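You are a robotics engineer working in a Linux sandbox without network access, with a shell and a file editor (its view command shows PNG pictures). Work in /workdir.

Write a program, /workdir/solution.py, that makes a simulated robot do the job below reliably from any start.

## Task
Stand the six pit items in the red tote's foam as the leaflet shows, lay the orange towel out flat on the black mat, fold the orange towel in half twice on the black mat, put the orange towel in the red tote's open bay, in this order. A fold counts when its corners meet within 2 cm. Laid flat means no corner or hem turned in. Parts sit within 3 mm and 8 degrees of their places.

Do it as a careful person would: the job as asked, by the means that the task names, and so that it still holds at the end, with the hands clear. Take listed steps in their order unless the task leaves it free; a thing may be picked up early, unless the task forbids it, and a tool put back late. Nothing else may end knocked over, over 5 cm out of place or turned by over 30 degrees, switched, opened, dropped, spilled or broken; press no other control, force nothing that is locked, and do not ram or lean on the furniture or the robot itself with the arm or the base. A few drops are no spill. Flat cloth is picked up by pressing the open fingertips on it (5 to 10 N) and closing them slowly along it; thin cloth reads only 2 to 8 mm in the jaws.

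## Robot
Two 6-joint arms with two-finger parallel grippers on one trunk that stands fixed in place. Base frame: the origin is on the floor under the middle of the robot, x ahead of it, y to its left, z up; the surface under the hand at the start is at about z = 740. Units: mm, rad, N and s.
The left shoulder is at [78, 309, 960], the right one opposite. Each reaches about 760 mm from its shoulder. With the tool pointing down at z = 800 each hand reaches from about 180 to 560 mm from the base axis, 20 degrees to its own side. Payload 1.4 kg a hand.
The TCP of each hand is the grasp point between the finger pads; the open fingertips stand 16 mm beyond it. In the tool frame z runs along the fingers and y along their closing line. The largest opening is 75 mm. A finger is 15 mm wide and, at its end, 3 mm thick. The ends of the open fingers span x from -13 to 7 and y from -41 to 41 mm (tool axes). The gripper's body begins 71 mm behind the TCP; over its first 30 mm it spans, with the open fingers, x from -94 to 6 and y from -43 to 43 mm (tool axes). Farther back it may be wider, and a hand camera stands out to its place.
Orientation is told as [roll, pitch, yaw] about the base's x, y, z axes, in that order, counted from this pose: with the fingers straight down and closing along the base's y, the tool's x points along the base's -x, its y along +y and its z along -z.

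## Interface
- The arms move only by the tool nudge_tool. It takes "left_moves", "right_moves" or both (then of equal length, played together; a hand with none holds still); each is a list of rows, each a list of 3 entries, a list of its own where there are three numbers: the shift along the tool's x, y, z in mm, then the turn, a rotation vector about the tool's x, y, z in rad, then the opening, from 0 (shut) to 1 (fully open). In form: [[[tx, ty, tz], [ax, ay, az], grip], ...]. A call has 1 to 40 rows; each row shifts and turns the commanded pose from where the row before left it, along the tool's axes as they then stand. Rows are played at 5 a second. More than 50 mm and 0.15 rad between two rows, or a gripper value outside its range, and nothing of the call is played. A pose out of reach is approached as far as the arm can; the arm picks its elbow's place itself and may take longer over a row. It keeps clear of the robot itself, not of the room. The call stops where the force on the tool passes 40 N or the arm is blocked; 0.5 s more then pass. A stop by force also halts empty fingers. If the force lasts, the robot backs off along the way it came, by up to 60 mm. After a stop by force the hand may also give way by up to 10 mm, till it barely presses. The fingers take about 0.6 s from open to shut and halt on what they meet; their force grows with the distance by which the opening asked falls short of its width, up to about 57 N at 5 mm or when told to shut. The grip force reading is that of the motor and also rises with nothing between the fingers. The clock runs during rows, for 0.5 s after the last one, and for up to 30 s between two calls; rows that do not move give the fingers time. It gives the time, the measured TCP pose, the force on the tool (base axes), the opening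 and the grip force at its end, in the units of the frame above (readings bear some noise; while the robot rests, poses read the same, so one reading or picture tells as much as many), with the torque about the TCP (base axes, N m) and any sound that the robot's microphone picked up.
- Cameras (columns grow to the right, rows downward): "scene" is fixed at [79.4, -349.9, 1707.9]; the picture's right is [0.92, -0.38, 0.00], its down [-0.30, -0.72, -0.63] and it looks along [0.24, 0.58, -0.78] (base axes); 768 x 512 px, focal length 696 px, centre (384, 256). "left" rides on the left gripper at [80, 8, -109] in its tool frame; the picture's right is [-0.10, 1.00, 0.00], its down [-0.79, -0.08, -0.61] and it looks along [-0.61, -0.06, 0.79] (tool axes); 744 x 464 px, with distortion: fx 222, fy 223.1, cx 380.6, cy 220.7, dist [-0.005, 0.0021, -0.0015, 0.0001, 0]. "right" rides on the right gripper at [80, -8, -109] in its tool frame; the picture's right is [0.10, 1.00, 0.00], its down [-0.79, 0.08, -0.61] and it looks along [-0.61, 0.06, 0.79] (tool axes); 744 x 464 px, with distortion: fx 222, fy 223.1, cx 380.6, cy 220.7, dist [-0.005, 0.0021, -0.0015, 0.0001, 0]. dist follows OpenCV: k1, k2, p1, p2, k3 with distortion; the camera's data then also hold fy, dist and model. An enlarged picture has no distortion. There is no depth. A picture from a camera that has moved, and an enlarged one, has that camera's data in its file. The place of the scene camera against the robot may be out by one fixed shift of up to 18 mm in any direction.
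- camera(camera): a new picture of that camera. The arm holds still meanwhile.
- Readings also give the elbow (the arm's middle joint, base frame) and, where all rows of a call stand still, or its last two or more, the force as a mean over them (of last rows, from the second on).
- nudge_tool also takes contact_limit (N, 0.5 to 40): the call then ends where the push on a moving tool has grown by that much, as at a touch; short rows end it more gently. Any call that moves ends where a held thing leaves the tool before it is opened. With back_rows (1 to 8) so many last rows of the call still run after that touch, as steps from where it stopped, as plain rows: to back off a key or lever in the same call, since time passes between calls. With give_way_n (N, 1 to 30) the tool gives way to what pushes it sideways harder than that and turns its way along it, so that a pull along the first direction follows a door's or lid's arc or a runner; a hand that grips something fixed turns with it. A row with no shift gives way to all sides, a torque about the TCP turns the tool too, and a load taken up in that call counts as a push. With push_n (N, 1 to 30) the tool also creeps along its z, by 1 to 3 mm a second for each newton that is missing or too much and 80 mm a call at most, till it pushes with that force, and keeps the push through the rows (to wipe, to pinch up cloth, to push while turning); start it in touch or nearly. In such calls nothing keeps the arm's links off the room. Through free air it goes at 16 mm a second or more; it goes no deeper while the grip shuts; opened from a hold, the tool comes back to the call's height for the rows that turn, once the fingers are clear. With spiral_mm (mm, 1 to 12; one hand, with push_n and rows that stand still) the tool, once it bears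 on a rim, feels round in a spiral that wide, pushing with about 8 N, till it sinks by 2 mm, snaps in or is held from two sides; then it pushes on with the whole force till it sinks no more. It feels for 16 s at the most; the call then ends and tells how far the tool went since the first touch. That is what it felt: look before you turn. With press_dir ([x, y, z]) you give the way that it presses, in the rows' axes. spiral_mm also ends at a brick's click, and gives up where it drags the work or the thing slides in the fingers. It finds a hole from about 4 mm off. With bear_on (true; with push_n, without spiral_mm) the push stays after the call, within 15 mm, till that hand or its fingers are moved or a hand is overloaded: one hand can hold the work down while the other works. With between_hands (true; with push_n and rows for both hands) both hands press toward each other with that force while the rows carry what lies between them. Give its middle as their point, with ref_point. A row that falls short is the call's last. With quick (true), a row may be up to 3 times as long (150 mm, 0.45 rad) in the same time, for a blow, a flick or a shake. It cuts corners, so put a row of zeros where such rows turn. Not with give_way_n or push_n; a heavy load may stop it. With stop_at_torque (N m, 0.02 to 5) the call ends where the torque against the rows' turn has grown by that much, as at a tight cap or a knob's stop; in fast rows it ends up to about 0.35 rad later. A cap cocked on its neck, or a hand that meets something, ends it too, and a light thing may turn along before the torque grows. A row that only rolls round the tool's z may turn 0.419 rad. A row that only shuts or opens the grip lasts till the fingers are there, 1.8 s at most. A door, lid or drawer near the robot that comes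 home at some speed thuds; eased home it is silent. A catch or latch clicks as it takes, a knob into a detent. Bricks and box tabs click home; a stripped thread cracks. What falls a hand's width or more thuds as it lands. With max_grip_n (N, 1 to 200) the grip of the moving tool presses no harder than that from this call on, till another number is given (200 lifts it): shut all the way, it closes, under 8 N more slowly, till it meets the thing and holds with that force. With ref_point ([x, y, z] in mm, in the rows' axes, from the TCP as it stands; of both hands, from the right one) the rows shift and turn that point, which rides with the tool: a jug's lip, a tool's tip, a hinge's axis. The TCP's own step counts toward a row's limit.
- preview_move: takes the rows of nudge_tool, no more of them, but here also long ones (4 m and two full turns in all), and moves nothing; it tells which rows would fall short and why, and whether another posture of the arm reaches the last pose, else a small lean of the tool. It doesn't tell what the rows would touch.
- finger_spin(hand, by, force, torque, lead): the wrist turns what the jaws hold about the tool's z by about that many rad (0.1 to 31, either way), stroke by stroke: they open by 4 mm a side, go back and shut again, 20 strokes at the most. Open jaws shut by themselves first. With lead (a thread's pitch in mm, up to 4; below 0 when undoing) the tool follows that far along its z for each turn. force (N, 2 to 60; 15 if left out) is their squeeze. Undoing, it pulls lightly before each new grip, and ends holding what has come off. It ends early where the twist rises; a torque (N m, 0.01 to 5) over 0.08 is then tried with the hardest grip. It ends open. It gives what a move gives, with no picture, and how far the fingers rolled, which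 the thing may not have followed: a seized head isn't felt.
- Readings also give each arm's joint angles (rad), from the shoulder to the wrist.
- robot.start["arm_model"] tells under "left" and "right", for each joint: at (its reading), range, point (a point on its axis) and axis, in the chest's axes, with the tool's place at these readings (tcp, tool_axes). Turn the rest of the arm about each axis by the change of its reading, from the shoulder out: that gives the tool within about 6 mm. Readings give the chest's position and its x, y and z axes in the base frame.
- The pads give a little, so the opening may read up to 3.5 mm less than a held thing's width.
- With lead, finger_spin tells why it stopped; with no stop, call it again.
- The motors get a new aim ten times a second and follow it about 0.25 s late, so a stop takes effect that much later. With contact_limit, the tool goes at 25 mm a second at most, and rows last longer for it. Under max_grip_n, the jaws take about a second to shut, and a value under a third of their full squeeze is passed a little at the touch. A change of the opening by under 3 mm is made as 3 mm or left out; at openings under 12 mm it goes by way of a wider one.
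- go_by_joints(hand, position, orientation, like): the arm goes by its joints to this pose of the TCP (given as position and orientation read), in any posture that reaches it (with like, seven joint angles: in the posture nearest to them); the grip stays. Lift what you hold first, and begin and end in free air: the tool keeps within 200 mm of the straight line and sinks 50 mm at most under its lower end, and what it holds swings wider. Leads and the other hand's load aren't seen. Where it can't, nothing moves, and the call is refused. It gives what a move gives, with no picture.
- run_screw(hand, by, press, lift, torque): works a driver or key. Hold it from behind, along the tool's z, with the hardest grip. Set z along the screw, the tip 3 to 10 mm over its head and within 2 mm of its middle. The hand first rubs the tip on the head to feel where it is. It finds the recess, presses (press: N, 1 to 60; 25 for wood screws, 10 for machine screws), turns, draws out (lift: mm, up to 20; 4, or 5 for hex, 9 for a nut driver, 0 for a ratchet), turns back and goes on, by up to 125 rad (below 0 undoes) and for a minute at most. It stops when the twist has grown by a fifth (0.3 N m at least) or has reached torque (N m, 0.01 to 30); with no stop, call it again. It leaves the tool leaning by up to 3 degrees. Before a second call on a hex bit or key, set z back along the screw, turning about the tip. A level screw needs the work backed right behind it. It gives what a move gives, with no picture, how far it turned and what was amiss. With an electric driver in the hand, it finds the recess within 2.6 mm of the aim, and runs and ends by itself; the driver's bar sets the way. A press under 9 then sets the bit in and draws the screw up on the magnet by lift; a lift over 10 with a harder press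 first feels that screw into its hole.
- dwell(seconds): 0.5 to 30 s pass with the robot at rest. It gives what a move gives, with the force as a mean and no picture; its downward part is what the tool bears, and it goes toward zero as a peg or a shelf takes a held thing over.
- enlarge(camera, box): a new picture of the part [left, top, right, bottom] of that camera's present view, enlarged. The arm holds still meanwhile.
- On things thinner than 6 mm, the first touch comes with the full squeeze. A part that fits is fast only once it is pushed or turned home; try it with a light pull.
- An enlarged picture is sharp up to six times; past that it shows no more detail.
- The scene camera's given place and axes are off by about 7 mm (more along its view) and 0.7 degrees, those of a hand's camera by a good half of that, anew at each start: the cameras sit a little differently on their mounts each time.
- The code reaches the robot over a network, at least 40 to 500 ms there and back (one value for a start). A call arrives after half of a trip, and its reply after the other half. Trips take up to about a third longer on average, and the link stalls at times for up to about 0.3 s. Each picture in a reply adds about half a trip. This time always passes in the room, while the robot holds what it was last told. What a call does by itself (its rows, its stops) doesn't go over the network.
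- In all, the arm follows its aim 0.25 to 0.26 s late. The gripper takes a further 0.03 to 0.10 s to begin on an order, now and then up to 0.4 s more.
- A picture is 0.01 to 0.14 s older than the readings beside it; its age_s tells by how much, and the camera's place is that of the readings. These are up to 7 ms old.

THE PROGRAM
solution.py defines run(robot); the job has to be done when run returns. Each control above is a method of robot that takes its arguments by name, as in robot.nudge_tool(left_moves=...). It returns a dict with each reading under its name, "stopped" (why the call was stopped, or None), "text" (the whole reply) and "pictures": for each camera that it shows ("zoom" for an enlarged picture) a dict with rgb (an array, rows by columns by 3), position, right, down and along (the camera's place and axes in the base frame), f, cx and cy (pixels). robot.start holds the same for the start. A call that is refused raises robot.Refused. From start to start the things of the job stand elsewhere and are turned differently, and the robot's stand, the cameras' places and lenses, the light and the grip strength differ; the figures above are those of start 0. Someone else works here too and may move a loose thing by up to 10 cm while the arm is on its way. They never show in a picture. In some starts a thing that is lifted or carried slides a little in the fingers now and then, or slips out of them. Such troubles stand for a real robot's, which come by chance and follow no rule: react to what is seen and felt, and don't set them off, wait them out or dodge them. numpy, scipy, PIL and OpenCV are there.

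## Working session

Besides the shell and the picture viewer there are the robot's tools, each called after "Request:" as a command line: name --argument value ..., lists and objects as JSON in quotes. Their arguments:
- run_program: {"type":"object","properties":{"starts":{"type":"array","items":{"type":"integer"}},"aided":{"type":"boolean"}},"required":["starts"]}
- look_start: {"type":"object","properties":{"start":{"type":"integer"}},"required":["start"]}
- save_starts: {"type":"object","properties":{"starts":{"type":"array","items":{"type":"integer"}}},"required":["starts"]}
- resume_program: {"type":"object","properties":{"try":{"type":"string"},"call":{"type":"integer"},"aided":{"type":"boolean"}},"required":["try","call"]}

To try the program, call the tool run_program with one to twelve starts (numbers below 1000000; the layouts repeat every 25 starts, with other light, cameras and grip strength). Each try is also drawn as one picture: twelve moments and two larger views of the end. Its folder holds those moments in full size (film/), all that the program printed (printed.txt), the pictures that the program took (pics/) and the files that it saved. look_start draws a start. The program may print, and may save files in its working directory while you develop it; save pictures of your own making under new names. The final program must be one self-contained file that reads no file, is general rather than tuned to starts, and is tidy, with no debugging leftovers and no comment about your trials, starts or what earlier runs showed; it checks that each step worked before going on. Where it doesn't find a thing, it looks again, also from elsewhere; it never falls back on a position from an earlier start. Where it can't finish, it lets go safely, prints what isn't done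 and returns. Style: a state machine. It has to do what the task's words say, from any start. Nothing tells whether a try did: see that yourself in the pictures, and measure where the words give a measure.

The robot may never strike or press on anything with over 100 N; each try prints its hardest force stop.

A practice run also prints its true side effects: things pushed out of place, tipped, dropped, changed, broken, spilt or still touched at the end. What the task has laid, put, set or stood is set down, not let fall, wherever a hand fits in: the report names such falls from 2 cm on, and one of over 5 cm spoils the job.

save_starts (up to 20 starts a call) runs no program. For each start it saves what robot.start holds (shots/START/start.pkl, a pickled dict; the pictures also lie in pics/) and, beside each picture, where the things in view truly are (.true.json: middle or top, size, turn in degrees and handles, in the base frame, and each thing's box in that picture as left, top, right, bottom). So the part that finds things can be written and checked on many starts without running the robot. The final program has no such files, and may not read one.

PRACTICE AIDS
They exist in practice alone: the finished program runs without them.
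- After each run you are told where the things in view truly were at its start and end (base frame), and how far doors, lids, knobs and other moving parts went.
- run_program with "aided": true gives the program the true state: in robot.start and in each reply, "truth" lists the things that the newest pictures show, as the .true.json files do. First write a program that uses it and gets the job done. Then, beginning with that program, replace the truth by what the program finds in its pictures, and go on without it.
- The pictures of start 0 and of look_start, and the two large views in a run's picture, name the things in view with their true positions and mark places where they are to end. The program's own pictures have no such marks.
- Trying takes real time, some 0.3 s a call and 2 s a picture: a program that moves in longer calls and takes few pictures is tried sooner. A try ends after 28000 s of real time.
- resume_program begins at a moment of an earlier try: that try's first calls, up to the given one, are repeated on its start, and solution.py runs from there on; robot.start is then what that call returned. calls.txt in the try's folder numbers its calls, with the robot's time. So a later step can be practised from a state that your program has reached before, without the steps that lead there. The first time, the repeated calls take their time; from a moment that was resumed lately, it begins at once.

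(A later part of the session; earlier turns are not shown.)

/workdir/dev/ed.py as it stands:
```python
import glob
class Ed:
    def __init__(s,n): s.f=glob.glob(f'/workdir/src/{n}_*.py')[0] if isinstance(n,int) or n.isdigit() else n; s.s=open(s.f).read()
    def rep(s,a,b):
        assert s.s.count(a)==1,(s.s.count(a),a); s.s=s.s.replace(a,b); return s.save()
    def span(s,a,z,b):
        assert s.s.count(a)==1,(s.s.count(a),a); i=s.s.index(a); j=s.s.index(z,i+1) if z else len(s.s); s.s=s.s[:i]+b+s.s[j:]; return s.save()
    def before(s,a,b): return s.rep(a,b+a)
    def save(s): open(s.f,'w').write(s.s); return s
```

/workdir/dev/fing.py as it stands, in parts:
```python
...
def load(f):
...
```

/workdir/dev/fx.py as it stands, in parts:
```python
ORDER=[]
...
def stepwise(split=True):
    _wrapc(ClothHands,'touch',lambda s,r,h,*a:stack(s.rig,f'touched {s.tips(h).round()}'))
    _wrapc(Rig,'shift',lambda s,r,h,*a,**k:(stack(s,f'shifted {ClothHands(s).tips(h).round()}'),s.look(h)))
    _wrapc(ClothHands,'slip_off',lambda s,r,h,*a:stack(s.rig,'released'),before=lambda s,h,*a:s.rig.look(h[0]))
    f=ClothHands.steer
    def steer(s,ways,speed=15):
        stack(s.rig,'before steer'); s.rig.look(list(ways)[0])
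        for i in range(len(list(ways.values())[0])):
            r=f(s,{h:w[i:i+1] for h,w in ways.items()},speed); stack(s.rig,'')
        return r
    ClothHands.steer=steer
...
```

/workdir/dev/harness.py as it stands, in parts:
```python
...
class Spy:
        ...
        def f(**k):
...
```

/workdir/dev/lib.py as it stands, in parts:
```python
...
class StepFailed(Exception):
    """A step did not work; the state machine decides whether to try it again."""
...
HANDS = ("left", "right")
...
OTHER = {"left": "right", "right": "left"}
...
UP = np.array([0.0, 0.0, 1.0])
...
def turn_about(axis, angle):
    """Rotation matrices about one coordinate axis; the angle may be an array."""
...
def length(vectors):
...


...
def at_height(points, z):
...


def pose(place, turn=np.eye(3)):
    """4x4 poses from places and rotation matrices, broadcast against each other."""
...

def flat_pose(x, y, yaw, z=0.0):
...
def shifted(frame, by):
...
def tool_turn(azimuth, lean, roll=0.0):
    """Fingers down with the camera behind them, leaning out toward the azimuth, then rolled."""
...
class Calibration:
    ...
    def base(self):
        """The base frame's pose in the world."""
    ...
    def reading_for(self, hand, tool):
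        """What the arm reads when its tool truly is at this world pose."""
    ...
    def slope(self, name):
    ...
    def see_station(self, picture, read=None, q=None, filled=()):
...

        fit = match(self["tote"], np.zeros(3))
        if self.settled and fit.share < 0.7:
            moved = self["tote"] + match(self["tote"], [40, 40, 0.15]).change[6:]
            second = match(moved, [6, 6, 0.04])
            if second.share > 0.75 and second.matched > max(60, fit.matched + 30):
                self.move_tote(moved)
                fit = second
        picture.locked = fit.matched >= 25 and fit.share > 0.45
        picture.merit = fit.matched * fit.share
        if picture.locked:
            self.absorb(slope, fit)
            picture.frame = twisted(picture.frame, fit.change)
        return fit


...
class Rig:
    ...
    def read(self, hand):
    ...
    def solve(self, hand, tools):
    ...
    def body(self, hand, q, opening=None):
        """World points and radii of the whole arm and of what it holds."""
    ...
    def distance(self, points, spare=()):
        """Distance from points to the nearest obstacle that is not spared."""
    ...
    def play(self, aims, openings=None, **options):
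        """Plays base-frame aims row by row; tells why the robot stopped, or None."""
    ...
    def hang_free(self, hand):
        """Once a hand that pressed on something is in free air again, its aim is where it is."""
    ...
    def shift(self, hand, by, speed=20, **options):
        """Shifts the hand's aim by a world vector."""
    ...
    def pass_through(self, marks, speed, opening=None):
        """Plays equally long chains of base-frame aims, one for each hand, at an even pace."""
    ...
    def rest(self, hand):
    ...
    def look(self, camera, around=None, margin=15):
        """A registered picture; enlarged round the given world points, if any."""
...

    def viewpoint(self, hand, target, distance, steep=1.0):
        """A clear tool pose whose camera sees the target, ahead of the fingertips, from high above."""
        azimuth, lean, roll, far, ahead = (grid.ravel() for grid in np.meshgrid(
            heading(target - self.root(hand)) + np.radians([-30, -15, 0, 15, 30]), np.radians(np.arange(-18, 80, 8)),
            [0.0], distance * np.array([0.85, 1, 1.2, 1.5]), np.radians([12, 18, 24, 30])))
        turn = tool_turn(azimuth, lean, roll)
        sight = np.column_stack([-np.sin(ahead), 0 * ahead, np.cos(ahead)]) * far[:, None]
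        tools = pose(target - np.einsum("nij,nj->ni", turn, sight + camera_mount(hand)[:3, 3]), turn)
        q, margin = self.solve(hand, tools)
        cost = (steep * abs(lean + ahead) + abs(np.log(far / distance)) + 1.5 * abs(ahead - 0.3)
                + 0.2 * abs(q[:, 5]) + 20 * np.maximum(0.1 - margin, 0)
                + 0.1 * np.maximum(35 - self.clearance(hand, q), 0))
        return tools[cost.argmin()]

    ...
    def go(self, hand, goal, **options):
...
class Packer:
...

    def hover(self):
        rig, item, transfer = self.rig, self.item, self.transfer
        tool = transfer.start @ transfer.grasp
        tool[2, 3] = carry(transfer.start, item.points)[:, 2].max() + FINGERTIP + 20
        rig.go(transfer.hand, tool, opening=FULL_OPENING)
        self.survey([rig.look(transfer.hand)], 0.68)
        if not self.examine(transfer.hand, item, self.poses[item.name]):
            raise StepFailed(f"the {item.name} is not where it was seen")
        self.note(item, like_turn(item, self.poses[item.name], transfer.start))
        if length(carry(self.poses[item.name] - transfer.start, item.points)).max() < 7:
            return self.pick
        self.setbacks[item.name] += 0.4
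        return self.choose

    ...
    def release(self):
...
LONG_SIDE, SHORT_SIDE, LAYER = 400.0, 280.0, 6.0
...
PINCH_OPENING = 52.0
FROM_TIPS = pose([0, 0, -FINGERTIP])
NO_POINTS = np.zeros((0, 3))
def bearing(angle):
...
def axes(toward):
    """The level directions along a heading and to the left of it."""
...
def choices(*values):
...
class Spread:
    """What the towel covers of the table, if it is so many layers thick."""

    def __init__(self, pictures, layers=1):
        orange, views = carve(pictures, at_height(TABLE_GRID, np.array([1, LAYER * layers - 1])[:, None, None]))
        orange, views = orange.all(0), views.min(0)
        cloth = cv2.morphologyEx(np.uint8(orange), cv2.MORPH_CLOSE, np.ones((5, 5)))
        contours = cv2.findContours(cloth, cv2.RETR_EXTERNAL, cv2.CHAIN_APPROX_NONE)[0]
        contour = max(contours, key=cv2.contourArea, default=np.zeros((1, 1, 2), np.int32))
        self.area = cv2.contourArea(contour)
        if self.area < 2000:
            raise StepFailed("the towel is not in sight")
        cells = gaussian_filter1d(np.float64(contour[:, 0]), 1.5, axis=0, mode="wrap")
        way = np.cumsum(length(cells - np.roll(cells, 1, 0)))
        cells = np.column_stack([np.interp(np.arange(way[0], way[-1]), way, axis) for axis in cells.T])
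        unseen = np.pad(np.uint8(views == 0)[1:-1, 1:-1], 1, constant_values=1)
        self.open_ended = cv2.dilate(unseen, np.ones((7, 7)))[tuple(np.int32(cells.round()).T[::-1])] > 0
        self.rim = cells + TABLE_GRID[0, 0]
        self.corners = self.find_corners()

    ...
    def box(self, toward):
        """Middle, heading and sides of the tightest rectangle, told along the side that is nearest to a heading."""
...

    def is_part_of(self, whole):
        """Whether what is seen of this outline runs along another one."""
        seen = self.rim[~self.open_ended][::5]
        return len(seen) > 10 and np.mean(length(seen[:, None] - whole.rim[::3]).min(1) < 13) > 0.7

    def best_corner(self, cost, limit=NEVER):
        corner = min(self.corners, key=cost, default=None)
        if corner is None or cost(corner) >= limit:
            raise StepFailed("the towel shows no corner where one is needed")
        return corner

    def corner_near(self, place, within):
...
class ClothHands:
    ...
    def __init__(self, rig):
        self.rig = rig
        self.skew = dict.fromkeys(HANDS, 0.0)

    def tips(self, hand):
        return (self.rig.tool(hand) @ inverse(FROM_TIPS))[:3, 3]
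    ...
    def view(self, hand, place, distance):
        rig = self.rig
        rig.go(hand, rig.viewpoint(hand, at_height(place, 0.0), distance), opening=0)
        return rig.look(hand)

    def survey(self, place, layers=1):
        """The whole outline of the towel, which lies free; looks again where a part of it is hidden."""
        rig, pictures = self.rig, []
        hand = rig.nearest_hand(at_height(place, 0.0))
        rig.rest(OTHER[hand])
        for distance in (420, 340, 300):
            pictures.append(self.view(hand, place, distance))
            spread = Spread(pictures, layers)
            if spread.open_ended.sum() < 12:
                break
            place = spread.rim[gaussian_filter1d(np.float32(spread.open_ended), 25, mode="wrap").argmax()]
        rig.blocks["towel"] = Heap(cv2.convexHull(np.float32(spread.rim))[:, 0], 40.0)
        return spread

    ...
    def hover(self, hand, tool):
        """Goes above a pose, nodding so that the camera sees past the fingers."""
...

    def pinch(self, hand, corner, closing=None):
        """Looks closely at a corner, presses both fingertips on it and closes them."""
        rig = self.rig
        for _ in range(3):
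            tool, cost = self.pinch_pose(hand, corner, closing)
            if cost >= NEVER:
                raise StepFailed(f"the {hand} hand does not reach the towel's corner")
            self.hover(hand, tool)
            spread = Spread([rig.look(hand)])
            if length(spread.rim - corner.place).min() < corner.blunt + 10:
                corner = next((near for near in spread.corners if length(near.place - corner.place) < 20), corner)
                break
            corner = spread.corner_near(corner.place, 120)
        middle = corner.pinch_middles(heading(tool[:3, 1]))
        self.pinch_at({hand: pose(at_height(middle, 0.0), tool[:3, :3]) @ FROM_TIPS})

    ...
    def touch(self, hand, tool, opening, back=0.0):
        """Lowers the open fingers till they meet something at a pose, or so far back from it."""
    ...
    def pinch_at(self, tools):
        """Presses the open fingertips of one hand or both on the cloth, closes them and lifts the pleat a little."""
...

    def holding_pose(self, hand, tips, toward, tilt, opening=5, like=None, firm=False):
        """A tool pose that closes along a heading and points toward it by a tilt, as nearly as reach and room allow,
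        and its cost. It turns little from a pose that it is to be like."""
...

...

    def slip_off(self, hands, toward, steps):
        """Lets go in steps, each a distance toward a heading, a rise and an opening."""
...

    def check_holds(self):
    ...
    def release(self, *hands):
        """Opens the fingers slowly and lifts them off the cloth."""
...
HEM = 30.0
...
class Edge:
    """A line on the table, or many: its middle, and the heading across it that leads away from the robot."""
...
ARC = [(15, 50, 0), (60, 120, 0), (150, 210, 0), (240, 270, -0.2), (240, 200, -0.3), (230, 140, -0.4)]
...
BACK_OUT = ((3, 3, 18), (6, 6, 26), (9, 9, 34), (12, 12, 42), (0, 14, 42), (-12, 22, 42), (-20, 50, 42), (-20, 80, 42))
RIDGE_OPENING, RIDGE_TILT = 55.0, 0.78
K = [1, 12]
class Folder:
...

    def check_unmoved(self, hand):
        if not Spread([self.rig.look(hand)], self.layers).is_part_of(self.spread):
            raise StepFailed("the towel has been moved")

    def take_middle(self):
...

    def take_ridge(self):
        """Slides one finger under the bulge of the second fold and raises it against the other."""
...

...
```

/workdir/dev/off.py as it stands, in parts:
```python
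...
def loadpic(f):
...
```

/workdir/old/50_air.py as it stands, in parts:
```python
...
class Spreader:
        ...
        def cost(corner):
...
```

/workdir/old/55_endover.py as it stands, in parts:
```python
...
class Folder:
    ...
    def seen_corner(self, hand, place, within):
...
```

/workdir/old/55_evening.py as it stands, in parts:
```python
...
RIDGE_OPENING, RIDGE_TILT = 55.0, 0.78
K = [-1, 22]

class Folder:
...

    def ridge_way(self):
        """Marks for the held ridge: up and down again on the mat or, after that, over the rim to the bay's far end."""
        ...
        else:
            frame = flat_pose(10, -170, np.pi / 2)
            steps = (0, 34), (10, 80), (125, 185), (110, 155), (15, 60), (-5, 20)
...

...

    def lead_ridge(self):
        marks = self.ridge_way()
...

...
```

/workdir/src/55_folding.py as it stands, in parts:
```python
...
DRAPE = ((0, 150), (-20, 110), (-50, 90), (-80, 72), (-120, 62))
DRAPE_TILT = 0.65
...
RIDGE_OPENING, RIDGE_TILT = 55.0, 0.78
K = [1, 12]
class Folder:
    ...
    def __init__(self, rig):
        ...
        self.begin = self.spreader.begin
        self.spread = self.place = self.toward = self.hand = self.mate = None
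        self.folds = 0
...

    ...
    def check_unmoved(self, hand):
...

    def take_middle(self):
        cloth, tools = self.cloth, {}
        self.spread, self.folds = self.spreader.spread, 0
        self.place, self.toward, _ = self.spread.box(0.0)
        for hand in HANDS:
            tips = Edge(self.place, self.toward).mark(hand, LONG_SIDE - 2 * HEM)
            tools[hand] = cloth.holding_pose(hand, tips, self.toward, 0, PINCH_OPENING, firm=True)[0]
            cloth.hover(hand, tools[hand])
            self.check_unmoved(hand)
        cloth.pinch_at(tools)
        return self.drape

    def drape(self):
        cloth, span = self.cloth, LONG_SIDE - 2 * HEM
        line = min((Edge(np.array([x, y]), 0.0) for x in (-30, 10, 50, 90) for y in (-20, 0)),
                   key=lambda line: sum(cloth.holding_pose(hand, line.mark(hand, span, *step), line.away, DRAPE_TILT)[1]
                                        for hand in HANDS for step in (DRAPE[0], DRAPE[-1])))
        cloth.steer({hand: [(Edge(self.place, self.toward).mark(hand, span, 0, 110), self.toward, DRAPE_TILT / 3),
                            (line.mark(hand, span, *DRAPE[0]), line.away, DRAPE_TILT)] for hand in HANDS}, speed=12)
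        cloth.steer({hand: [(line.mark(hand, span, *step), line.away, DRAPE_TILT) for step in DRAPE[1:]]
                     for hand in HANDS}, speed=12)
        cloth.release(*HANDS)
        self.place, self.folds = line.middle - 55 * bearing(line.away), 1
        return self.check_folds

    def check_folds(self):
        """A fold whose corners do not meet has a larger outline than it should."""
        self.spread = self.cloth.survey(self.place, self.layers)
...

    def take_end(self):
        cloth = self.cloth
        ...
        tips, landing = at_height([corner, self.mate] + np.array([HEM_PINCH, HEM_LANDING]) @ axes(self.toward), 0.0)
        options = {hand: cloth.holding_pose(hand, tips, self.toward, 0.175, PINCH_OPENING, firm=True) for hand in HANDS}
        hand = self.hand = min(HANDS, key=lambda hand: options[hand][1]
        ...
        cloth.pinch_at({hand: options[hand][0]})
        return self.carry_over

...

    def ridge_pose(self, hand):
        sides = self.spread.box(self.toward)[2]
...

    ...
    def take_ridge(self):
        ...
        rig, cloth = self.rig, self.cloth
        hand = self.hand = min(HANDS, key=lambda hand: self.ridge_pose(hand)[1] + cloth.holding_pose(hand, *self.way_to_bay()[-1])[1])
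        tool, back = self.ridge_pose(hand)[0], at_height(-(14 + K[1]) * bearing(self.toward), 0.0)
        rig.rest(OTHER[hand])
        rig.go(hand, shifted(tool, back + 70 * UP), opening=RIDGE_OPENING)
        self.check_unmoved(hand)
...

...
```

```bash
cd /workdir/dev; cp ../old/55_evening.py ../src/55_folding.py
cat > e_.py <<'EOF'
from ed import Ed
e=Ed(45)
e.before("FROM_TIPS =","HOLD_LEANS = np.radians(np.arange(-72, 73, 6))\n")
e.rep("        self.skew = dict.fromkeys(HANDS, 0.0)\n","        self.skew = dict.fromkeys(HANDS, 0.0)\n        self.holds = {}\n")
e.span("    def holding_pose(","    def slip_off",'''    def holding_poses(self, hand, tips, toward, tilt, opening=0):
        """Tool poses that close along a heading and point toward it by a tilt, and their costs: one for either way
        round of the hand and each sideways lean. Once the fingers are shut, the tilt gives way to reach and room."""
        rig = self.rig
        stray, yaw = choices([0] if opening else np.radians(np.arange(-70, 71, 7)), np.radians([-24, -12, 0, 12, 24]))
        turns = tool_turn(np.array([[-np.pi / 2], [np.pi / 2]]), HOLD_LEANS)[:, :, None]
        tools = pose(tips, turn_about(2, toward + yaw) @ turn_about(1, -tilt - stray) @ turns) @ FROM_TIPS
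        q, margin = rig.solve(hand, tools)
        costs = (2 * stray ** 2 + 8 * yaw ** 2 + 0.05 * abs(q[..., 5])
                 + 60 * np.maximum(0.08 - margin, 0) + 2 * np.maximum(0.25 - margin, 0))
        few = costs.argsort().argsort() < 12
        points, radii = rig.body(hand, q[few], opening + 5)
        room = np.minimum(rig.distance(points, ("towel", "table")) - 6, points[..., 2] + 100 * (radii < 1) - 4) - radii
        costs[few] += 0.3 * np.maximum(-room.min(-1), 0)
        best = *np.indices(costs.shape[:2]), np.where(few, costs, np.inf).argmin(-1)
        return tools[best], costs[best] + 0.2 * HOLD_LEANS ** 2

    def choose_hold(self, hand, marks, opening=PINCH_OPENING):
        """The pose for taking hold at the first mark that least twists the cloth on the way through the others,
        and its cost. A mark is a place of the fingertips, a heading and a tilt."""
        tools, costs = self.holding_poses(hand, *marks[0], opening)
        twist = 4 * (HOLD_LEANS[:, None] - HOLD_LEANS) ** 2
        for mark in marks[1:]:
            costs += (self.holding_poses(hand, *mark)[1][:, None] + twist).min(-1)
        side, lean = np.unravel_index(costs.argmin(), costs.shape)
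        self.holds[hand] = side, twist[lean]
        return tools[side, lean], costs[side, lean]

    def steer(self, ways, speed=15):
        """Takes the holding fingertips through marks; tells the last tool poses."""
        rig, aims, last = self.rig, {hand: [] for hand in ways}, {}
        for hand, marks in ways.items():
            side, twist = self.holds[hand]
            for mark in marks:
                tools, costs = self.holding_poses(hand, *mark)
                last[hand] = tools[side, np.argmin(costs[side] + twist)]
                aims[hand].append(rig.calibration.reading_for(hand, last[hand]))
        rig.pass_through(aims, speed)
        self.check_holds()
        return last

''')
e=Ed(55)
e.rep("K = [-1, 22]","K = [1, 14]")
e.span("    def take_middle","    def check_folds",'''    def take_middle(self):
        cloth, tools = self.cloth, {}
        self.spread, self.folds, self.evened = self.spreader.spread, 0, False
        self.place, self.toward, _ = self.spread.box(0.0)
        self.line = min((Edge(np.array([x, -15.0]), 0.0) for x in (-30, 10, 50, 90)),
                        key=lambda line: sum(cloth.choose_hold(hand, self.drape_way(hand, line)[::2])[1] for hand in HANDS))
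        for hand in HANDS:
            tools[hand] = cloth.choose_hold(hand, self.drape_way(hand, self.line)[::2])[0]
            cloth.hover(hand, tools[hand])
            self.check_unmoved(hand)
        cloth.pinch_at(tools)
        return self.drape

    def drape_way(self, hand, line):
        """Marks from the towel's middle up till it hangs over a line, then back and down."""
        span, middle = LONG_SIDE - 2 * HEM, Edge(self.place, self.toward)
        return ([(middle.mark(hand, span, 0, z), middle.away, tilt) for z, tilt in ((0, 0), (110, DRAPE_TILT / 3))]
                + [(line.mark(hand, span, *step), line.away, DRAPE_TILT) for step in DRAPE])

    def drape(self):
        for part in (slice(1, 3), slice(3, None)):
            self.cloth.steer({hand: self.drape_way(hand, self.line)[part] for hand in HANDS}, speed=12)
        self.cloth.release(*HANDS)
        self.place, self.folds = self.line.middle - 55 * bearing(self.line.away), 1
        return self.check_folds

''')
e.rep("self.spread = self.place = self.toward = self.hand = self.mate = None","self.spread = self.place = self.toward = self.line = self.hand = self.mate = None")
e.span("        options = {hand: cloth.holding_pose","        return self.carry_over",'''        hand, tool = self.choose_hand([(tips, self.toward, 0.175), (landing + 35 * UP, self.toward, -0.44)], PINCH_OPENING)
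        cloth.hover(hand, tool)
        self.check_unmoved(hand)
        cloth.pinch_at({hand: tool})
''')
e.before("    def take_end",'''    def choose_hand(self, marks, opening):
        """The hand for which the way through the marks is easier, and its first pose; the other one is put to rest."""
        holds = {hand: self.cloth.choose_hold(hand, marks, opening) for hand in HANDS}
        self.hand = min(HANDS, key=lambda hand: holds[hand][1])
        self.rig.rest(OTHER[self.hand])
        return self.hand, holds[self.hand][0]

''')
e.span("    def ridge_pose","    def ridge_way","")
e.span("        hand = self.hand = min(HANDS, key=lambda hand: self.ridge_pose","        rig.go(hand, shifted(tool, back",'''        ridge = self.place + (K[1] - self.spread.box(self.toward)[2][0] / 2) * bearing(self.toward)
        first = at_height(ridge, RIDGE_OPENING / 2 * np.sin(RIDGE_TILT)), self.toward, RIDGE_TILT
        hand, tool = self.choose_hand([first, *self.ridge_way()[::2]], RIDGE_OPENING)
        back = at_height(-(14 + K[1]) * bearing(self.toward), 0.0)
''')
EOF
python3 e_.py
python3 - <<'EOF'
s=open('fx.py').read()
s=s.replace("for i in range(len(list(ways.values())[0])):\n            r=f(s,{h:w[i:i+1] for h,w in ways.items()},speed)","for i in range(0,len(list(ways.values())[0]),split):\n            r=f(s,{h:w[i:i+split] for h,w in ways.items()},speed)")
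open('fx.py','w').write(s)
EOF
./X "F=package(robot,(10,90),False); stepwise(3); run_states(F,1)"
```

```text
(no output)
```

Request:
resume_program --try "051_start2" --call 425 --aided true

```text
start 2: the program ran to its end; ended at 989 s after 40 calls; force stops 0; side effects: none; picture: runs/054_start2/film.png
truly, at the start (base frame, mm): yellow oil bottle middle [331.0, 49.0, 781.0], turned -98.0 degrees; blue cleaner bottle middle [533.0, 77.0, 778.0], turned 140.0 degrees; clear wheel tube middle [435.0, 94.0, 766.0], turned -50.0 degrees; green battery tin middle [536.0, 157.0, 759.0], turned -40.0 degrees; purple step gauge middle [372.0, 60.0, 756.0], turned -88.0 degrees; pink grease pot middle [284.0, -58.0, 759.0], turned 54.0 degrees; orange towel middle [460.0, 268.0, 768.0], its own corners [[373.0, 310.0, 745.0], [477.0, 198.0, 745.0], [396.0, 250.0, 769.0], [551.0, 367.0, 746.0]], 22% lying open; black mat top [435.0, 160.0, 742.0], turned -90.0 degrees; red tote's open bay top [471.0, -230.0, 744.0], turned -90.0 degrees; red tote middle [425.0, -230.0, 754.0], turned -90.0 degrees
truly, at the end (base frame, mm): yellow oil bottle middle [303.0, -137.0, 793.0], turned -127.0 degrees; blue cleaner bottle middle [303.0, -187.0, 790.0], turned 108.0 degrees; clear wheel tube middle [302.0, -241.0, 778.0], turned -66.0 degrees; green battery tin middle [303.0, -307.0, 771.0], turned 90.0 degrees; purple step gauge middle [345.0, -194.0, 768.0], turned -90.0 degrees; pink grease pot middle [344.0, -288.0, 771.0], turned 54.0 degrees; orange towel middle [432.0, 62.0, 754.0], its own corners [[501.0, 158.0, 754.0], [503.0, 153.0, 761.0], [495.0, 138.0, 765.0], [494.0, 155.0, 745.0]], 26% lying open; black mat top [435.0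, 160.0, 742.0], turned -90.0 degrees; red tote's open bay top [469.0, -229.0, 744.0], turned -90.0 degrees; red tote middle [423.0, -229.0, 754.0], turned -90.0 degrees; pit kit leaflet middle [797.0, -78.0, 873.0], turned -89.0 degrees; black motor box middle [340.0, -470.0, 758.0], turned 7.0 degrees; shipping label middle [508.0, -505.0, 815.0], turned -90.0 degrees
Setback: the towel has been moved.
real 126 s
```

```bash
cd /workdir/dev; ./T 054 | tail -n +5
```

```text
 BOX 0.22 [11 93] [195 135] (-55,1 a96 b3) (-51,189 a87 b1) (77,190 a83 b2) (80,6 a102 b3)
TOWEL [[75,191,11],[79,190,20],[64,176,24],[69,188,3]] 0.27
 GAP survey 20 [[6,3,8],[10,2,17],[-5,-12,21]] at [ 69 188 3]
 NEAT 2 True cut [8,5,8,3]
STATE take_ridge call 9 real 19
 STACK touched [ 12 -18 21] along [ 3 2 -12] side [ 6 10 -5] z [ 3 11 20 24] at [ 69 188] call 17
 STACK shifted [15 9 21] along [ 3 2 -12] side [ 6 10 -5] z [ 3 11 20 24] at [ 69 188] call 19
 STACK before steer along [ 3 1 -18] side [ 7 9 -4] z [ 3 11 19 23] at [ 69 187] call 22
 steered r [ 17 -22 40] [ 12 -26 22] f[-0.01 0.68 -0.73] w8.4
 STACK along [ 3 0 -19] side [ 7 9 -4] z [ 3 11 19 23] at [ 66 155] call 25
STATE even_out call 25 real 57
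 STACK before steer along [ 3 -1 -19] side [ 7 9 -4] z [ 3 11 19 23] at [ 66 155] call 26
 steered r [ 10 -45 185] [ 8 -49 170] f[-0.01 0.67 -0.75] w8.4
 STACK along [ 3 1 -9] side [7 9 0] z [ 3 9 14 26] at [61 -8] call 29
 steered r [ 10 -175 20] [ 7 -183 21] f[-0 0.67 -0.74] w8.4
 STACK along [ 2 -2 -18] side [7 9 1] z [ 3 12 19 22] at [59 -5] call 31
 STACK released along [ 3 -2 -17] side [7 9 1] z [ 3 12 19 23] at [59 -5] call 34
STATE check_folds call 34 real 112
 BOX 0.22 [ -1 -102] [204 137] (44,-214 a61 b10) (-66,-184 a106 b1) (-65,2 a84 b3) (67,-5 a83 b5) (68,-179 a129 b2)
TOWEL [[66,-2,12],[68,-7,19],[60,-22,23],[59,-5,3]] 0.26
 GAP survey 20 [[7,3,9],[9,-2,16],[1,-17,20]] at [59 -5 3]
 NEAT 2 True cut [20,4,11,8]
STATE take_ridge call 37 real 119
Setback: the towel has been moved.
```

```bash
cd /workdir/dev; python3 show.py 054 'p0[2-9]' 3 0.55
```

```text
6
```

View /tmp/m.png

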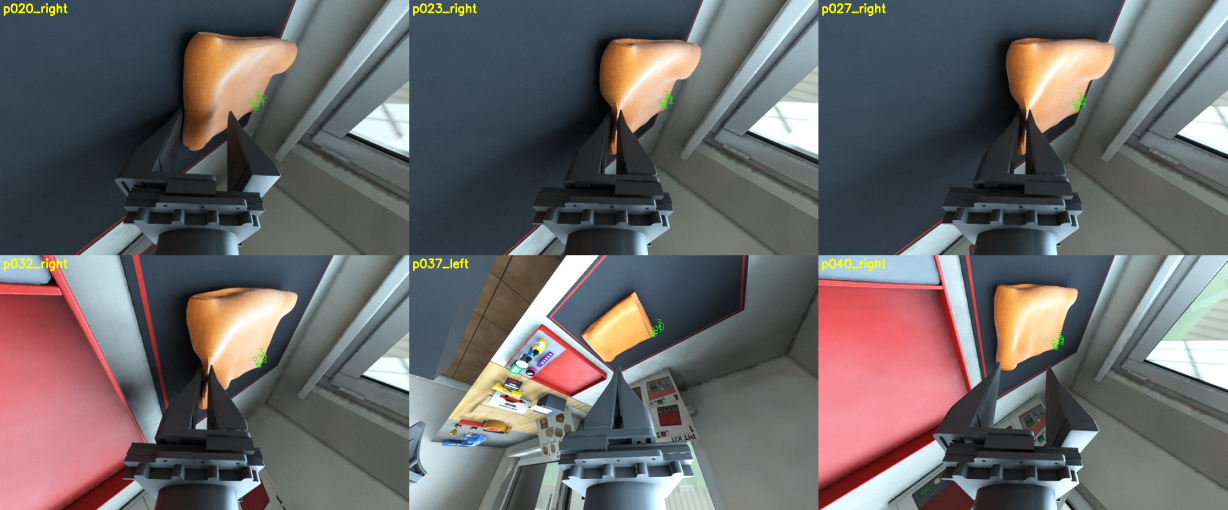

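```bash
cd /workdir/dev; cat > e_.py <<'EOF'
from ed import Ed
e=Ed(45)
e.rep("    def __init__(self, pictures, layers=1):\n","    def __init__(self, pictures, layers=1):\n        self.pictures, self.layers = pictures, layers\n")
e.span("    def is_part_of","    def best_corner",'''    def confirmed_by(self, picture):
        """The outline as one more picture trims it, if that shows the towel still in its place."""
        later = Spread([picture], self.layers)
        seen = later.rim[~later.open_ended][::5]
        if np.sum(length(seen[:, None] - self.rim[::3]).min(1) < 9 + 4 * self.layers) <= 0.7 * len(seen):
            raise StepFailed("the towel has been moved")
        return Spread(self.pictures + [picture], self.layers)

''')
e.rep("pictures.append(self.view(hand, place, distance))","pictures.append(self.view(hand, place, distance / layers ** 0.35))")
e=Ed(55)
e.span("    def check_unmoved","    def take_middle",'''    def check_unmoved(self, hand):
        self.spread = self.spread.confirmed_by(self.rig.look(hand))

''')
e.span("    def take_ridge","    def lead_ridge",'''    def ridge_mark(self):
        """Where the open fingertips are when the lower one lies under the bulge of the second fold."""
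        ahead, beside = axes(self.toward) @ (self.spread.rim - self.place).T
        ridge = np.percentile(ahead[abs(beside) < 25], 25)
        ahead, z = RIDGE_OPENING / 2 * bearing(SCOOP_TILT) + [ridge, 0]
        return at_height(self.place + ahead * bearing(self.toward), z), self.toward, SCOOP_TILT

    def take_ridge(self):
        """Slides one finger along the mat up to the ridge and closes the other down on it."""
        rig, cloth = self.rig, self.cloth
        hand, tool = self.choose_hand([self.ridge_mark(), *self.ridge_way()[::2]], RIDGE_OPENING)
        back = at_height(-22 * bearing(self.toward), 0.0)
        rig.go(hand, shifted(tool, back + 70 * UP), opening=RIDGE_OPENING)
        self.check_unmoved(hand)
        tool = pose(self.ridge_mark()[0], tool[:3, :3]) @ FROM_TIPS
        cloth.touch(hand, tool, RIDGE_OPENING, back)
        rig.shift(hand, -K[1] * back, speed=6)
        openings = np.linspace(RIDGE_OPENING, 0, 10)[[*range(1, 10), -1, -1]]
        to_lower_finger = -np.sign(tool[2, 1]) * tool[:3, 1] @ rig.calibration.base[:3, :3]
        rig.play({hand: shifted(rig.aim[hand], (RIDGE_OPENING - openings)[:, None] / 2 * K[0] * to_lower_finger)}, {hand: openings})
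        rig.load[hand] = NO_POINTS
        rig.shift(hand, back + 40 * UP, speed=12)
        rig.hang_free(hand)
        cloth.check_holds()
        return self.draw_into_bay if self.evened else self.even_out

''')
e.rep("RIDGE_OPENING, RIDGE_TILT = 55.0, 0.78","RIDGE_OPENING, RIDGE_TILT, SCOOP_TILT = 55.0, 0.78, 1.05")
e.rep("K = [1, 14]","K = [1, 1.5]")
e.rep("flat_pose(10, -170, np.pi / 2)","flat_pose(20, -110, np.pi / 2)")
EOF
python3 e_.py; sed -i 's/,s.look(h)))/,))/; s/; s.rig.look(list(ways)\[0\])//' fx.py
./X "F=package(robot,(10,90),False); stepwise(3); run_states(F,1)"
```

```text
(no output)
```

Request:
resume_program --try "051_start2" --call 425 --aided true

```text
start 2: the program ran to its end; ended at 940 s after 14 calls; force stops 0; side effects: none; picture: runs/055_start2/film.png
truly, at the start (base frame, mm): yellow oil bottle middle [331.0, 49.0, 781.0], turned -98.0 degrees; blue cleaner bottle middle [533.0, 77.0, 778.0], turned 140.0 degrees; clear wheel tube middle [435.0, 94.0, 766.0], turned -50.0 degrees; green battery tin middle [536.0, 157.0, 759.0], turned -40.0 degrees; purple step gauge middle [372.0, 60.0, 756.0], turned -88.0 degrees; pink grease pot middle [284.0, -58.0, 759.0], turned 54.0 degrees; orange towel middle [460.0, 268.0, 768.0], its own corners [[373.0, 310.0, 745.0], [477.0, 198.0, 745.0], [396.0, 250.0, 769.0], [551.0, 367.0, 746.0]], 22% lying open; black mat top [435.0, 160.0, 742.0], turned -90.0 degrees; red tote's open bay top [471.0, -230.0, 744.0], turned -90.0 degrees; red tote middle [425.0, -230.0, 754.0], turned -90.0 degrees
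truly, at the end (base frame, mm): yellow oil bottle middle [303.0, -137.0, 793.0], turned -127.0 degrees; blue cleaner bottle middle [303.0, -187.0, 790.0], turned 108.0 degrees; clear wheel tube middle [302.0, -241.0, 778.0], turned -66.0 degrees; green battery tin middle [303.0, -307.0, 771.0], turned 90.0 degrees; purple step gauge middle [345.0, -194.0, 768.0], turned -90.0 degrees; pink grease pot middle [344.0, -288.0, 771.0], turned 54.0 degrees; orange towel middle [443.0, 254.0, 755.0], its own corners [[510.0, 351.0, 753.0], [514.0, 350.0, 762.0], [499.0, 336.0, 766.0], [504.0, 348.0, 745.0]], 27% lying open; black mat top [435.0, 160.0, 742.0], turned -90.0 degrees; red tote's open bay top [469.0, -229.0, 744.0], turned -90.0 degrees; red tote middle [423.0, -229.0, 754.0], turned -90.0 degrees; pit kit leaflet middle [797.0, -78.0, 873.0], turned -89.0 degrees
Setback: the towel has been moved.
real 35 s
```

Request:
resume_program --try "044_start2" --call 461 --aided true

```text
start 2: the program ran to its end; ended at 1003 s after 16 calls; force stops 0; side effects: none; picture: runs/056_start2/film.png
truly, at the start (base frame, mm): yellow oil bottle middle [331.0, 49.0, 781.0], turned -98.0 degrees; blue cleaner bottle middle [533.0, 77.0, 778.0], turned 140.0 degrees; clear wheel tube middle [435.0, 94.0, 766.0], turned -50.0 degrees; green battery tin middle [536.0, 157.0, 759.0], turned -40.0 degrees; purple step gauge middle [372.0, 60.0, 756.0], turned -88.0 degrees; pink grease pot middle [284.0, -58.0, 759.0], turned 54.0 degrees; orange towel middle [460.0, 268.0, 768.0], its own corners [[373.0, 310.0, 745.0], [477.0, 198.0, 745.0], [396.0, 250.0, 769.0], [551.0, 367.0, 746.0]], 22% lying open; black mat top [435.0, 160.0,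 742.0], turned -90.0 degrees; red tote's open bay top [471.0, -230.0, 744.0], turned -90.0 degrees; red tote middle [425.0, -230.0, 754.0], turned -90.0 degrees
truly, at the end (base frame, mm): yellow oil bottle middle [303.0, -137.0, 793.0], turned -127.0 degrees; blue cleaner bottle middle [303.0, -187.0, 790.0], turned 108.0 degrees; clear wheel tube middle [302.0, -241.0, 778.0], turned -66.0 degrees; green battery tin middle [303.0, -307.0, 771.0], turned 90.0 degrees; purple step gauge middle [345.0, -194.0, 768.0], turned -90.0 degrees; pink grease pot middle [344.0, -288.0, 771.0], turned 54.0 degrees; orange towel middle [481.0, 246.0, 754.0], its own corners [[549.0, 339.0, 752.0], [551.0, 344.0, 769.0], [542.0, 325.0, 773.0], [544.0, 338.0, 745.0]], 27% lying open; black mat top [435.0, 160.0, 742.0], turned -90.0 degrees; red tote's open bay top [469.0, -229.0, 744.0], turned -90.0 degrees; red tote middle [423.0, -229.0, 754.0], turned -90.0 degrees; pit kit leaflet middle [797.0, -78.0, 873.0], turned -89.0 degrees
Setback: the towel has been moved.
real 33 s
```

```bash
cd /workdir/dev; ./T 055 | tail -n +5 | grep -v "^TOWEL"; ./T 056 | tail -n +5| grep -v "^TOWEL"
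```

```text
 BOX 0.22 [10 94] [194 138] (-60,4 a95 b4) (-57,192 a82 b1) (78,189 a84 b1) (79,7 a106 b2)
 GAP survey 20 [[6,3,8],[10,2,17],[-5,-12,21]] at [ 69 188 3]
 NEAT 2 True cut [9,1,8,3]
STATE take_ridge call 11 real 26
Setback: the towel has been moved.
 BOX 0.23 [42 88] [200 142] (-24,-5 a96 b1) (-24,180 a90 b1) (118,184 a77 b0) (109,-15 a89 b2)
 GAP survey 21 [[5,1,7],[7,6,24],[-2,-13,28]] at [109 178 3]
 NEAT 2 True cut [9,10,2,0]
STATE take_ridge call 13 real 25
Setback: the towel has been moved.
```

```bash
cd /workdir/dev; cat > e_.py <<'EOF'
from ed import Ed
e=Ed(45)
e.span("        later = Spread([picture]","    def best_corner",'''        trimmed = Spread(self.pictures + [picture], self.layers)
        if np.sum(length(self.rim[:, None] - trimmed.rim[::5]).min(1) > 8 + 4 * self.layers) > 80:
            raise StepFailed("the towel has been moved")
        return trimmed

''')
e=Ed(55)
e.rep('''        self.check_unmoved(hand)
        cloth.pinch_at({hand: tool})
''','''        cloth.pinch_at({hand: shifted(tool, at_height(self.seen_corner(corner, 25) - corner, 0.0))})
''')
e.rep("Spread([rig.look(hand)], self.layers).corner_near(self.mate, within).place","self.seen_corner(self.mate, within)")
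e.before("    def take_end",'''    def seen_corner(self, place, within):
        return Spread([self.rig.look(self.hand)], self.layers).corner_near(place, within).place

''')
EOF
python3 e_.py; ./X "F=package(robot,(10,90),False); stepwise(3); run_states(F,1)"
cat > t1.py <<'EOF'
from off import *
import glob
for r in ('055','056'):
    fs=sorted(glob.glob(f'/workdir/runs/{r}*/p0*.pkl'))[7:]
    ps=[loadpic(f) for f in fs]
    s=Spread(ps[:-1],4); print(len(ps),s.box(1.57),s.confirmed_by(ps[-1]).box(1.57))
EOF
python3 t1.py
```

```text
Traceback (most recent call last):
  File "/workdir/dev/t1.py", line 6, in <module>
    s=Spread(ps[:-1],4); print(len(ps),s.box(1.57),s.confirmed_by(ps[-1]).box(1.57))
                                                   ~~~~~~~~~~~~~~^^^^^^^^
  File "/workdir/dev/lib.py", line 1852, in confirmed_by
    raise StepFailed("the towel has been moved")
lib.StepFailed: the towel has been moved
```

```bash
cd /workdir/dev; cat off.py | head -40; python3 show.py 055 'p0(09|1)' 2 0.7; grep -n "fix" ../runs/055*/log.txt | tail -3
```

```text
import pickle,json,glob,time,sys
from lib import *
from mont import mont
np.set_printoptions(suppress=True,linewidth=200)
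def wt(T,name):
    m=T['black mat']; W=inverse(flat_pose(m['top'][0],m['top'][1],np.radians(m['yaw']+90),742.)); t=T[name]
    if 'own_corners' in t: return carry(W,np.array(t['own_corners']))
    c=carry(W,np.array([t['centre']]))[0]; return flat_pose(c[0],c[1],np.radians(t['yaw']-m['yaw']-90),t['foot_top_z'][0]-742)
class FakeRobot:
    Refused=ValueError
    def __init__(s,d): s.start=d
def start(s):
    import os
    fn=f'/tmp/st{s}.pkl'
    d=pickle.load(open(f'/workdir/shots/{s}/start.pkl','rb')); T={}
    for f in glob.glob(f'/workdir/shots/{s}/pics/*.true.json'):
        for t in json.load(open(f))['things']: T[t['name']]=t
    rig=Rig(FakeRobot(d)); pics=[Picture(d['pictures'][c],c) for c in('scene','left','right')]
    if os.path.exists(fn):
        rig.calibration,X=pickle.load(open(fn,'rb'))
        for p,x in zip(pics,X): p.frame,p.hidden,p.locked=x
        return rig,pics,T
    rig.calibrate(pics)
    pickle.dump((rig.calibration,[(p.frame,p.hidden,p.locked) for p in pics]),open(fn,'wb'))
    return rig,pics,T
def loadpic(f):
    d=pickle.load(open(f,'rb'))
    p=Picture(dict(rgb=cv2.imdecode(d['rgb'],1),f=d['focal'][0],fy=d['focal'][1],cx=d['centre'][0]+.5,cy=d['centre'][1]+.5,dist=d['dist'],right=[1,0,0],down=[0,1,0],along=[0,0,1],position=[0,0,0]),d['camera'])
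    p.frame=d['frame']; p.hidden=cv2.imdecode(d['hidden'],0); p.locked=d['locked']; p.d=d; p.orange=towel_pixels(p); p.covered=cv2.imdecode(d['covered'],0) if 'covered' in d else cv2.dilate(p.hidden,np.ones((9,9)))
    return p
def bgr(p): return np.ascontiguousarray(p.rgb[...,::-1].astype(np.uint8))
3
29:     fix left 128 1.00 d [ 0.  -0.2  0. ] [ 1.1 -0.4 -0.3] sd [0.9 0.7 0.3] tote [ -12.37 -389.82   -0.  ]
32:     fix left 97 1.00 d [-0.  -0.1 -0. ] [ 0.8 -0.4  0. ] sd [0.9 1.  0.4] tote [ -12.33 -389.82   -0.  ]
41:     fix right 32 0.97 d [-1.3  1.4  0.5] [ -7.   -0.2 -21.1] sd [3.1 4.3 2.2] tote [ -12.33 -389.84   -0.  ]
```

View /tmp/m.png

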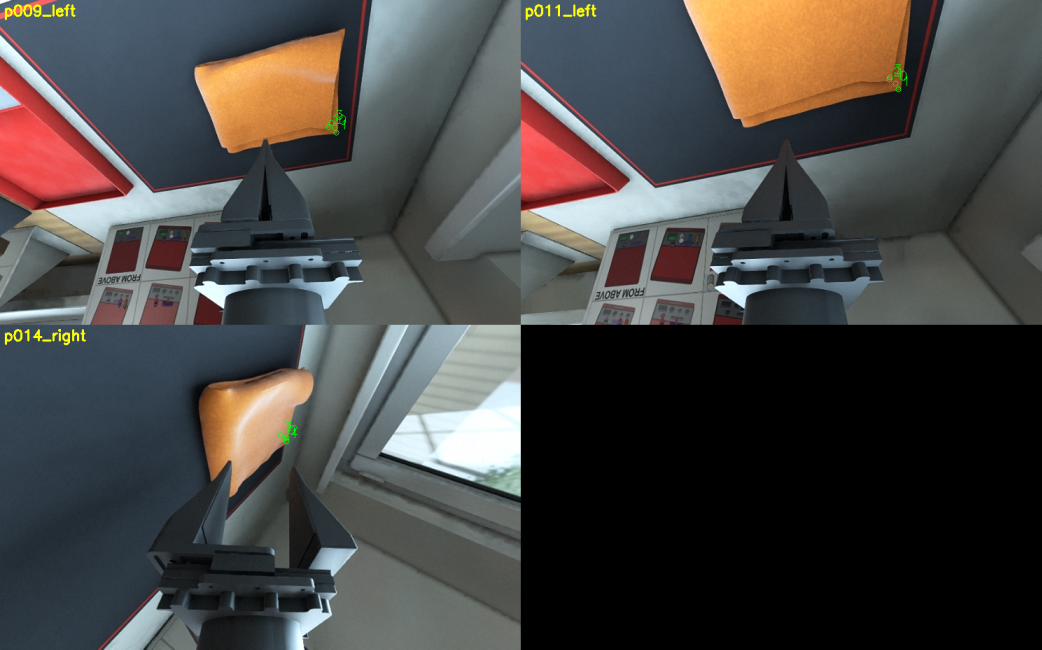

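```bash
cd /workdir/dev; grep -n "viewpoint" ../src/*.py; cat > e_.py <<'EOF'
from ed import Ed
e=Ed(45)
e.span("    def hover","    def pinch(",'''    def hover(self, hand, tool, opening=PINCH_OPENING):
        """Goes above a pose, more upright and nodding, so that the camera sees the mat past the fingers."""
        nod = turn_about(0, 0.65 * tool[2, 1]) @ turn_about(1, -max(0.35 + np.arcsin(tool[2, 0]), 0))
        above = shifted(tool, at_height(-70 * abs(tool[2, 1]) * tool[:2, 2], 95.0))
        self.rig.go(hand, above @ pose(np.zeros(3), nod), opening=opening)

''')
e.rep("at_height(place, 0.0), distance), opening=0)","at_height(place, 0.0), distance, gaze=0.2), opening=0)")
e=Ed(30)
e.rep("distance, steep=1.0):","distance, steep=1.0, gaze=0.3):").rep("abs(ahead - 0.3)","abs(ahead - gaze)")
e=Ed(25)
e.rep("        picture.locked = fit.matched >= 25 and fit.share > 0.45\n","""        surprise = fit.change @ np.linalg.solve(slope @ self.cov @ slope.T, fit.change)
        picture.locked = fit.matched >= np.clip(3 * surprise, 25, 60) and fit.share > 0.45
""")
e=Ed(55)
e.rep("rig.go(hand, shifted(tool, back + 70 * UP), opening=RIDGE_OPENING)","cloth.hover(hand, tool, RIDGE_OPENING)")
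EOF
python3 e_.py; ./X "F=package(robot,(10,90),False); stepwise(3); run_states(F,1)"
```

```text
../src/30_rig.py:405:    def viewpoint(self, hand, target, distance, steep=1.0):
../src/40_items.py:90:            rig.go(hand, rig.viewpoint(hand, target, 300), opening=FULL_OPENING)
../src/40_items.py:191:        rig.go(hand, rig.viewpoint(hand, foam, 240), opening=FULL_OPENING)
../src/45_cloth.py:154:        rig.go(hand, rig.viewpoint(hand, at_height(place, 0.0), distance), opening=0)
```

Request:
resume_program --try "051_start2" --call 425 --aided true

```text
start 2: the program ran to its end; ended at 987 s after 38 calls; force stops 0; side effects: none; picture: runs/057_start2/film.png
truly, at the start (base frame, mm): yellow oil bottle middle [331.0, 49.0, 781.0], turned -98.0 degrees; blue cleaner bottle middle [533.0, 77.0, 778.0], turned 140.0 degrees; clear wheel tube middle [435.0, 94.0, 766.0], turned -50.0 degrees; green battery tin middle [536.0, 157.0, 759.0], turned -40.0 degrees; purple step gauge middle [372.0, 60.0, 756.0], turned -88.0 degrees; pink grease pot middle [284.0, -58.0, 759.0], turned 54.0 degrees; orange towel middle [460.0, 268.0, 768.0], its own corners [[373.0, 310.0, 745.0], [477.0, 198.0, 745.0], [396.0, 250.0, 769.0], [551.0, 367.0, 746.0]], 22% lying open; black mat top [435.0, 160.0, 742.0], turned -90.0 degrees; red tote's open bay top [471.0, -230.0, 744.0], turned -90.0 degrees; red tote middle [425.0, -230.0, 754.0], turned -90.0 degrees
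truly, at the end (base frame, mm): yellow oil bottle middle [303.0, -137.0, 793.0], turned -127.0 degrees; blue cleaner bottle middle [303.0, -187.0, 790.0], turned 108.0 degrees; clear wheel tube middle [302.0, -241.0, 778.0], turned -66.0 degrees; green battery tin middle [303.0, -307.0, 771.0], turned 90.0 degrees; purple step gauge middle [345.0, -194.0, 768.0], turned -90.0 degrees; pink grease pot middle [344.0, -288.0, 771.0], turned 54.0 degrees; orange towel middle [440.0, 103.0, 761.0], its own corners [[523.0, 158.0, 750.0], [517.0, 177.0, 757.0], [509.0, 165.0, 766.0], [511.0, 143.0, 745.0]], 23% lying open; black mat top [435.0, 160.0, 742.0], turned -90.0 degrees; red tote's open bay top [469.0, -229.0, 744.0], turned -90.0 degrees; black motor box middle [340.0, -470.0, 758.0], turned 7.0 degrees; yellow wheel box middle [348.0, -545.0, 755.0], turned -4.0 degrees; red tote middle [423.0, -229.0, 754.0], turned -90.0 degrees; shipping label middle [508.0, -505.0, 815.0], turned -90.0 degrees; white shell box middle [395.0, -630.0, 774.0], turned 0.0 degrees; pit kit leaflet middle [797.0, -78.0, 873.0], turned -89.0 degrees; label feeder middle [546.0, -505.0, 777.0], turned -90.0 degrees
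Setback: the corners of the fold do not meet.
real 121 s
```

```bash
cd /workdir/dev; ./T 057 | tail -n +5 | grep -v "^TOWEL"
```

```text
 BOX 0.22 [ 9 94] [193 137] (-61,5 a86 b4) (-59,192 a77 b3) (78,191 a82 b2) (80,11 a107 b2)
 GAP survey 20 [[6,3,8],[10,2,17],[-5,-12,21]] at [ 69 188 3]
 NEAT 2 True cut [7,2,8,2]
STATE take_ridge call 11 real 25
 STACK touched [ 8 -6 26] along [ 3 2 -12] side [ 6 10 -5] z [ 3 11 20 24] at [ 69 188] call 20
 STACK shifted [16 22 26] along [ 3 2 -12] side [ 6 10 -5] z [ 3 11 20 24] at [ 69 188] call 22
 STACK shifted [ 6 -6 21] along [ 3 1 -16] side [ 7 10 -4] z [ 3 11 20 23] at [ 68 163] call 25
STATE even_out call 25 real 62
 STACK before steer along [ 3 1 -16] side [ 7 10 -4] z [ 3 11 20 23] at [ 68 163] call 26
 steered r [ 20 15 185] [ 21 8 195] f[ 0.11 0.78 -0.62] w8.8
 STACK along [15 42 42] side [15 14 8] z [ 9 16 27 59] at [75 -5] call 28
 steered r [ 20 -115 20] [ 25 -112 39] f[ 0.11 0.71 -0.69] w8.8
 STACK along [15 34 21] side [12 6 -2] z [ 3 8 16 23] at [ 76 -17] call 30
 STACK released along [15 34 22] side [12 6 -2] z [ 3 8 15 24] at [ 76 -17] call 33
STATE check_folds call 33 real 111
 BOX 0.21 [ 10 -53] [209 142] (-40,-132 a130 b3) (-55,49 a91 b3) (75,17 a102 b1) (73,-150 a124 b1)
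 GAP survey 34 [[12,15,5],[6,34,12],[-2,22,21]] at [ 76 -17 3]
 NEAT 2 False cut [33,13,12,38]
Setback: the corners of the fold do not meet.
```

```bash
cd /workdir/dev; cat > e_.py <<'EOF'
from ed import Ed
e=Ed(55)
e.rep("for ahead, z, tilt in ((15, 50, 0), (60, 110, 0), (130, 145, -0.2), (200, 125, -0.4))]})","for ahead, z, tilt in ARC]})")
e.rep("in ((90, 25, 70), (25, 0, 33)):","in LAND:")
e.before("DRAPE =","ARC = [(15, 50, 0), (60, 110, 0), (130, 145, -0.2), (200, 125, -0.4)]\nLAND = [(90, 50, 36), (25, 15, 33), (25, 0, 33)]\n")
EOF
python3 e_.py; cat >> fx.py <<'EOF'
def stop_at(name): setattr(Folder,name,lambda s:None)
EOF
./X "F=strip(robot,(10,0)); stop_at('take_ridge'); run_states(F,1)"
```

```text
(no output)
```

Request:
resume_program --try "051_start2" --call 408 --aided true

```text
start 2: the program ran to its end; ended at 893 s after 11 calls; force stops 0; side effects: none; picture: runs/058_start2/film.png
truly, at the start (base frame, mm): yellow oil bottle middle [331.0, 49.0, 781.0], turned -98.0 degrees; blue cleaner bottle middle [533.0, 77.0, 778.0], turned 140.0 degrees; clear wheel tube middle [435.0, 94.0, 766.0], turned -50.0 degrees; green battery tin middle [536.0, 157.0, 759.0], turned -40.0 degrees; purple step gauge middle [372.0, 60.0, 756.0], turned -88.0 degrees; pink grease pot middle [284.0, -58.0, 759.0], turned 54.0 degrees; orange towel middle [460.0, 268.0, 768.0], its own corners [[373.0, 310.0, 745.0], [477.0, 198.0, 745.0], [396.0, 250.0, 769.0], [551.0, 367.0, 746.0]], 22% lying open; black mat top [435.0, 160.0, 742.0], turned -90.0 degrees; red tote's open bay top [471.0, -230.0, 744.0], turned -90.0 degrees; red tote middle [425.0, -230.0, 754.0], turned -90.0 degrees
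truly, at the end (base frame, mm): yellow oil bottle middle [303.0, -137.0, 793.0], turned -127.0 degrees; blue cleaner bottle middle [303.0, -187.0, 790.0], turned 108.0 degrees; clear wheel tube middle [302.0, -241.0, 778.0], turned -66.0 degrees; green battery tin middle [303.0, -307.0, 771.0], turned 90.0 degrees; purple step gauge middle [345.0, -194.0, 768.0], turned -90.0 degrees; pink grease pot middle [344.0, -288.0, 771.0], turned 54.0 degrees; orange towel middle [442.0, 160.0, 749.0], its own corners [[508.0, 359.0, 753.0], [503.0, -37.0, 748.0], [487.0, -40.0, 745.0], [502.0, 356.0, 745.0]], 52% lying open; black mat top [435.0, 160.0, 742.0], turned -90.0 degrees; red tote's open bay top [469.0, -229.0, 744.0], turned -90.0 degrees; black motor box middle [340.0, -470.0, 758.0], turned 7.0 degrees; yellow wheel box middle [348.0, -545.0, 755.0], turned -4.0 degrees; red tote middle [423.0, -229.0, 754.0], turned -90.0 degrees; shipping label middle [508.0, -505.0, 815.0], turned -90.0 degrees; white shell box middle [395.0, -630.0, 774.0], turned 0.0 degrees; label feeder middle [546.0, -505.0, 777.0], turned -90.0 degrees
Setback: the corners of the fold do not meet.
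real 25 s
```

```bash
cd /workdir/dev; ./X "ARC[:]=[(15,50,0),(60,90,0),(130,100,-.2),(190,80,-.4)]; LAND[:]=[(90,90,30),(25,15,28),(25,0,28)]; F=strip(robot,(10,0)); stop_at('take_ridge'); run_states(F,1)"
```

```text
(no output)
```

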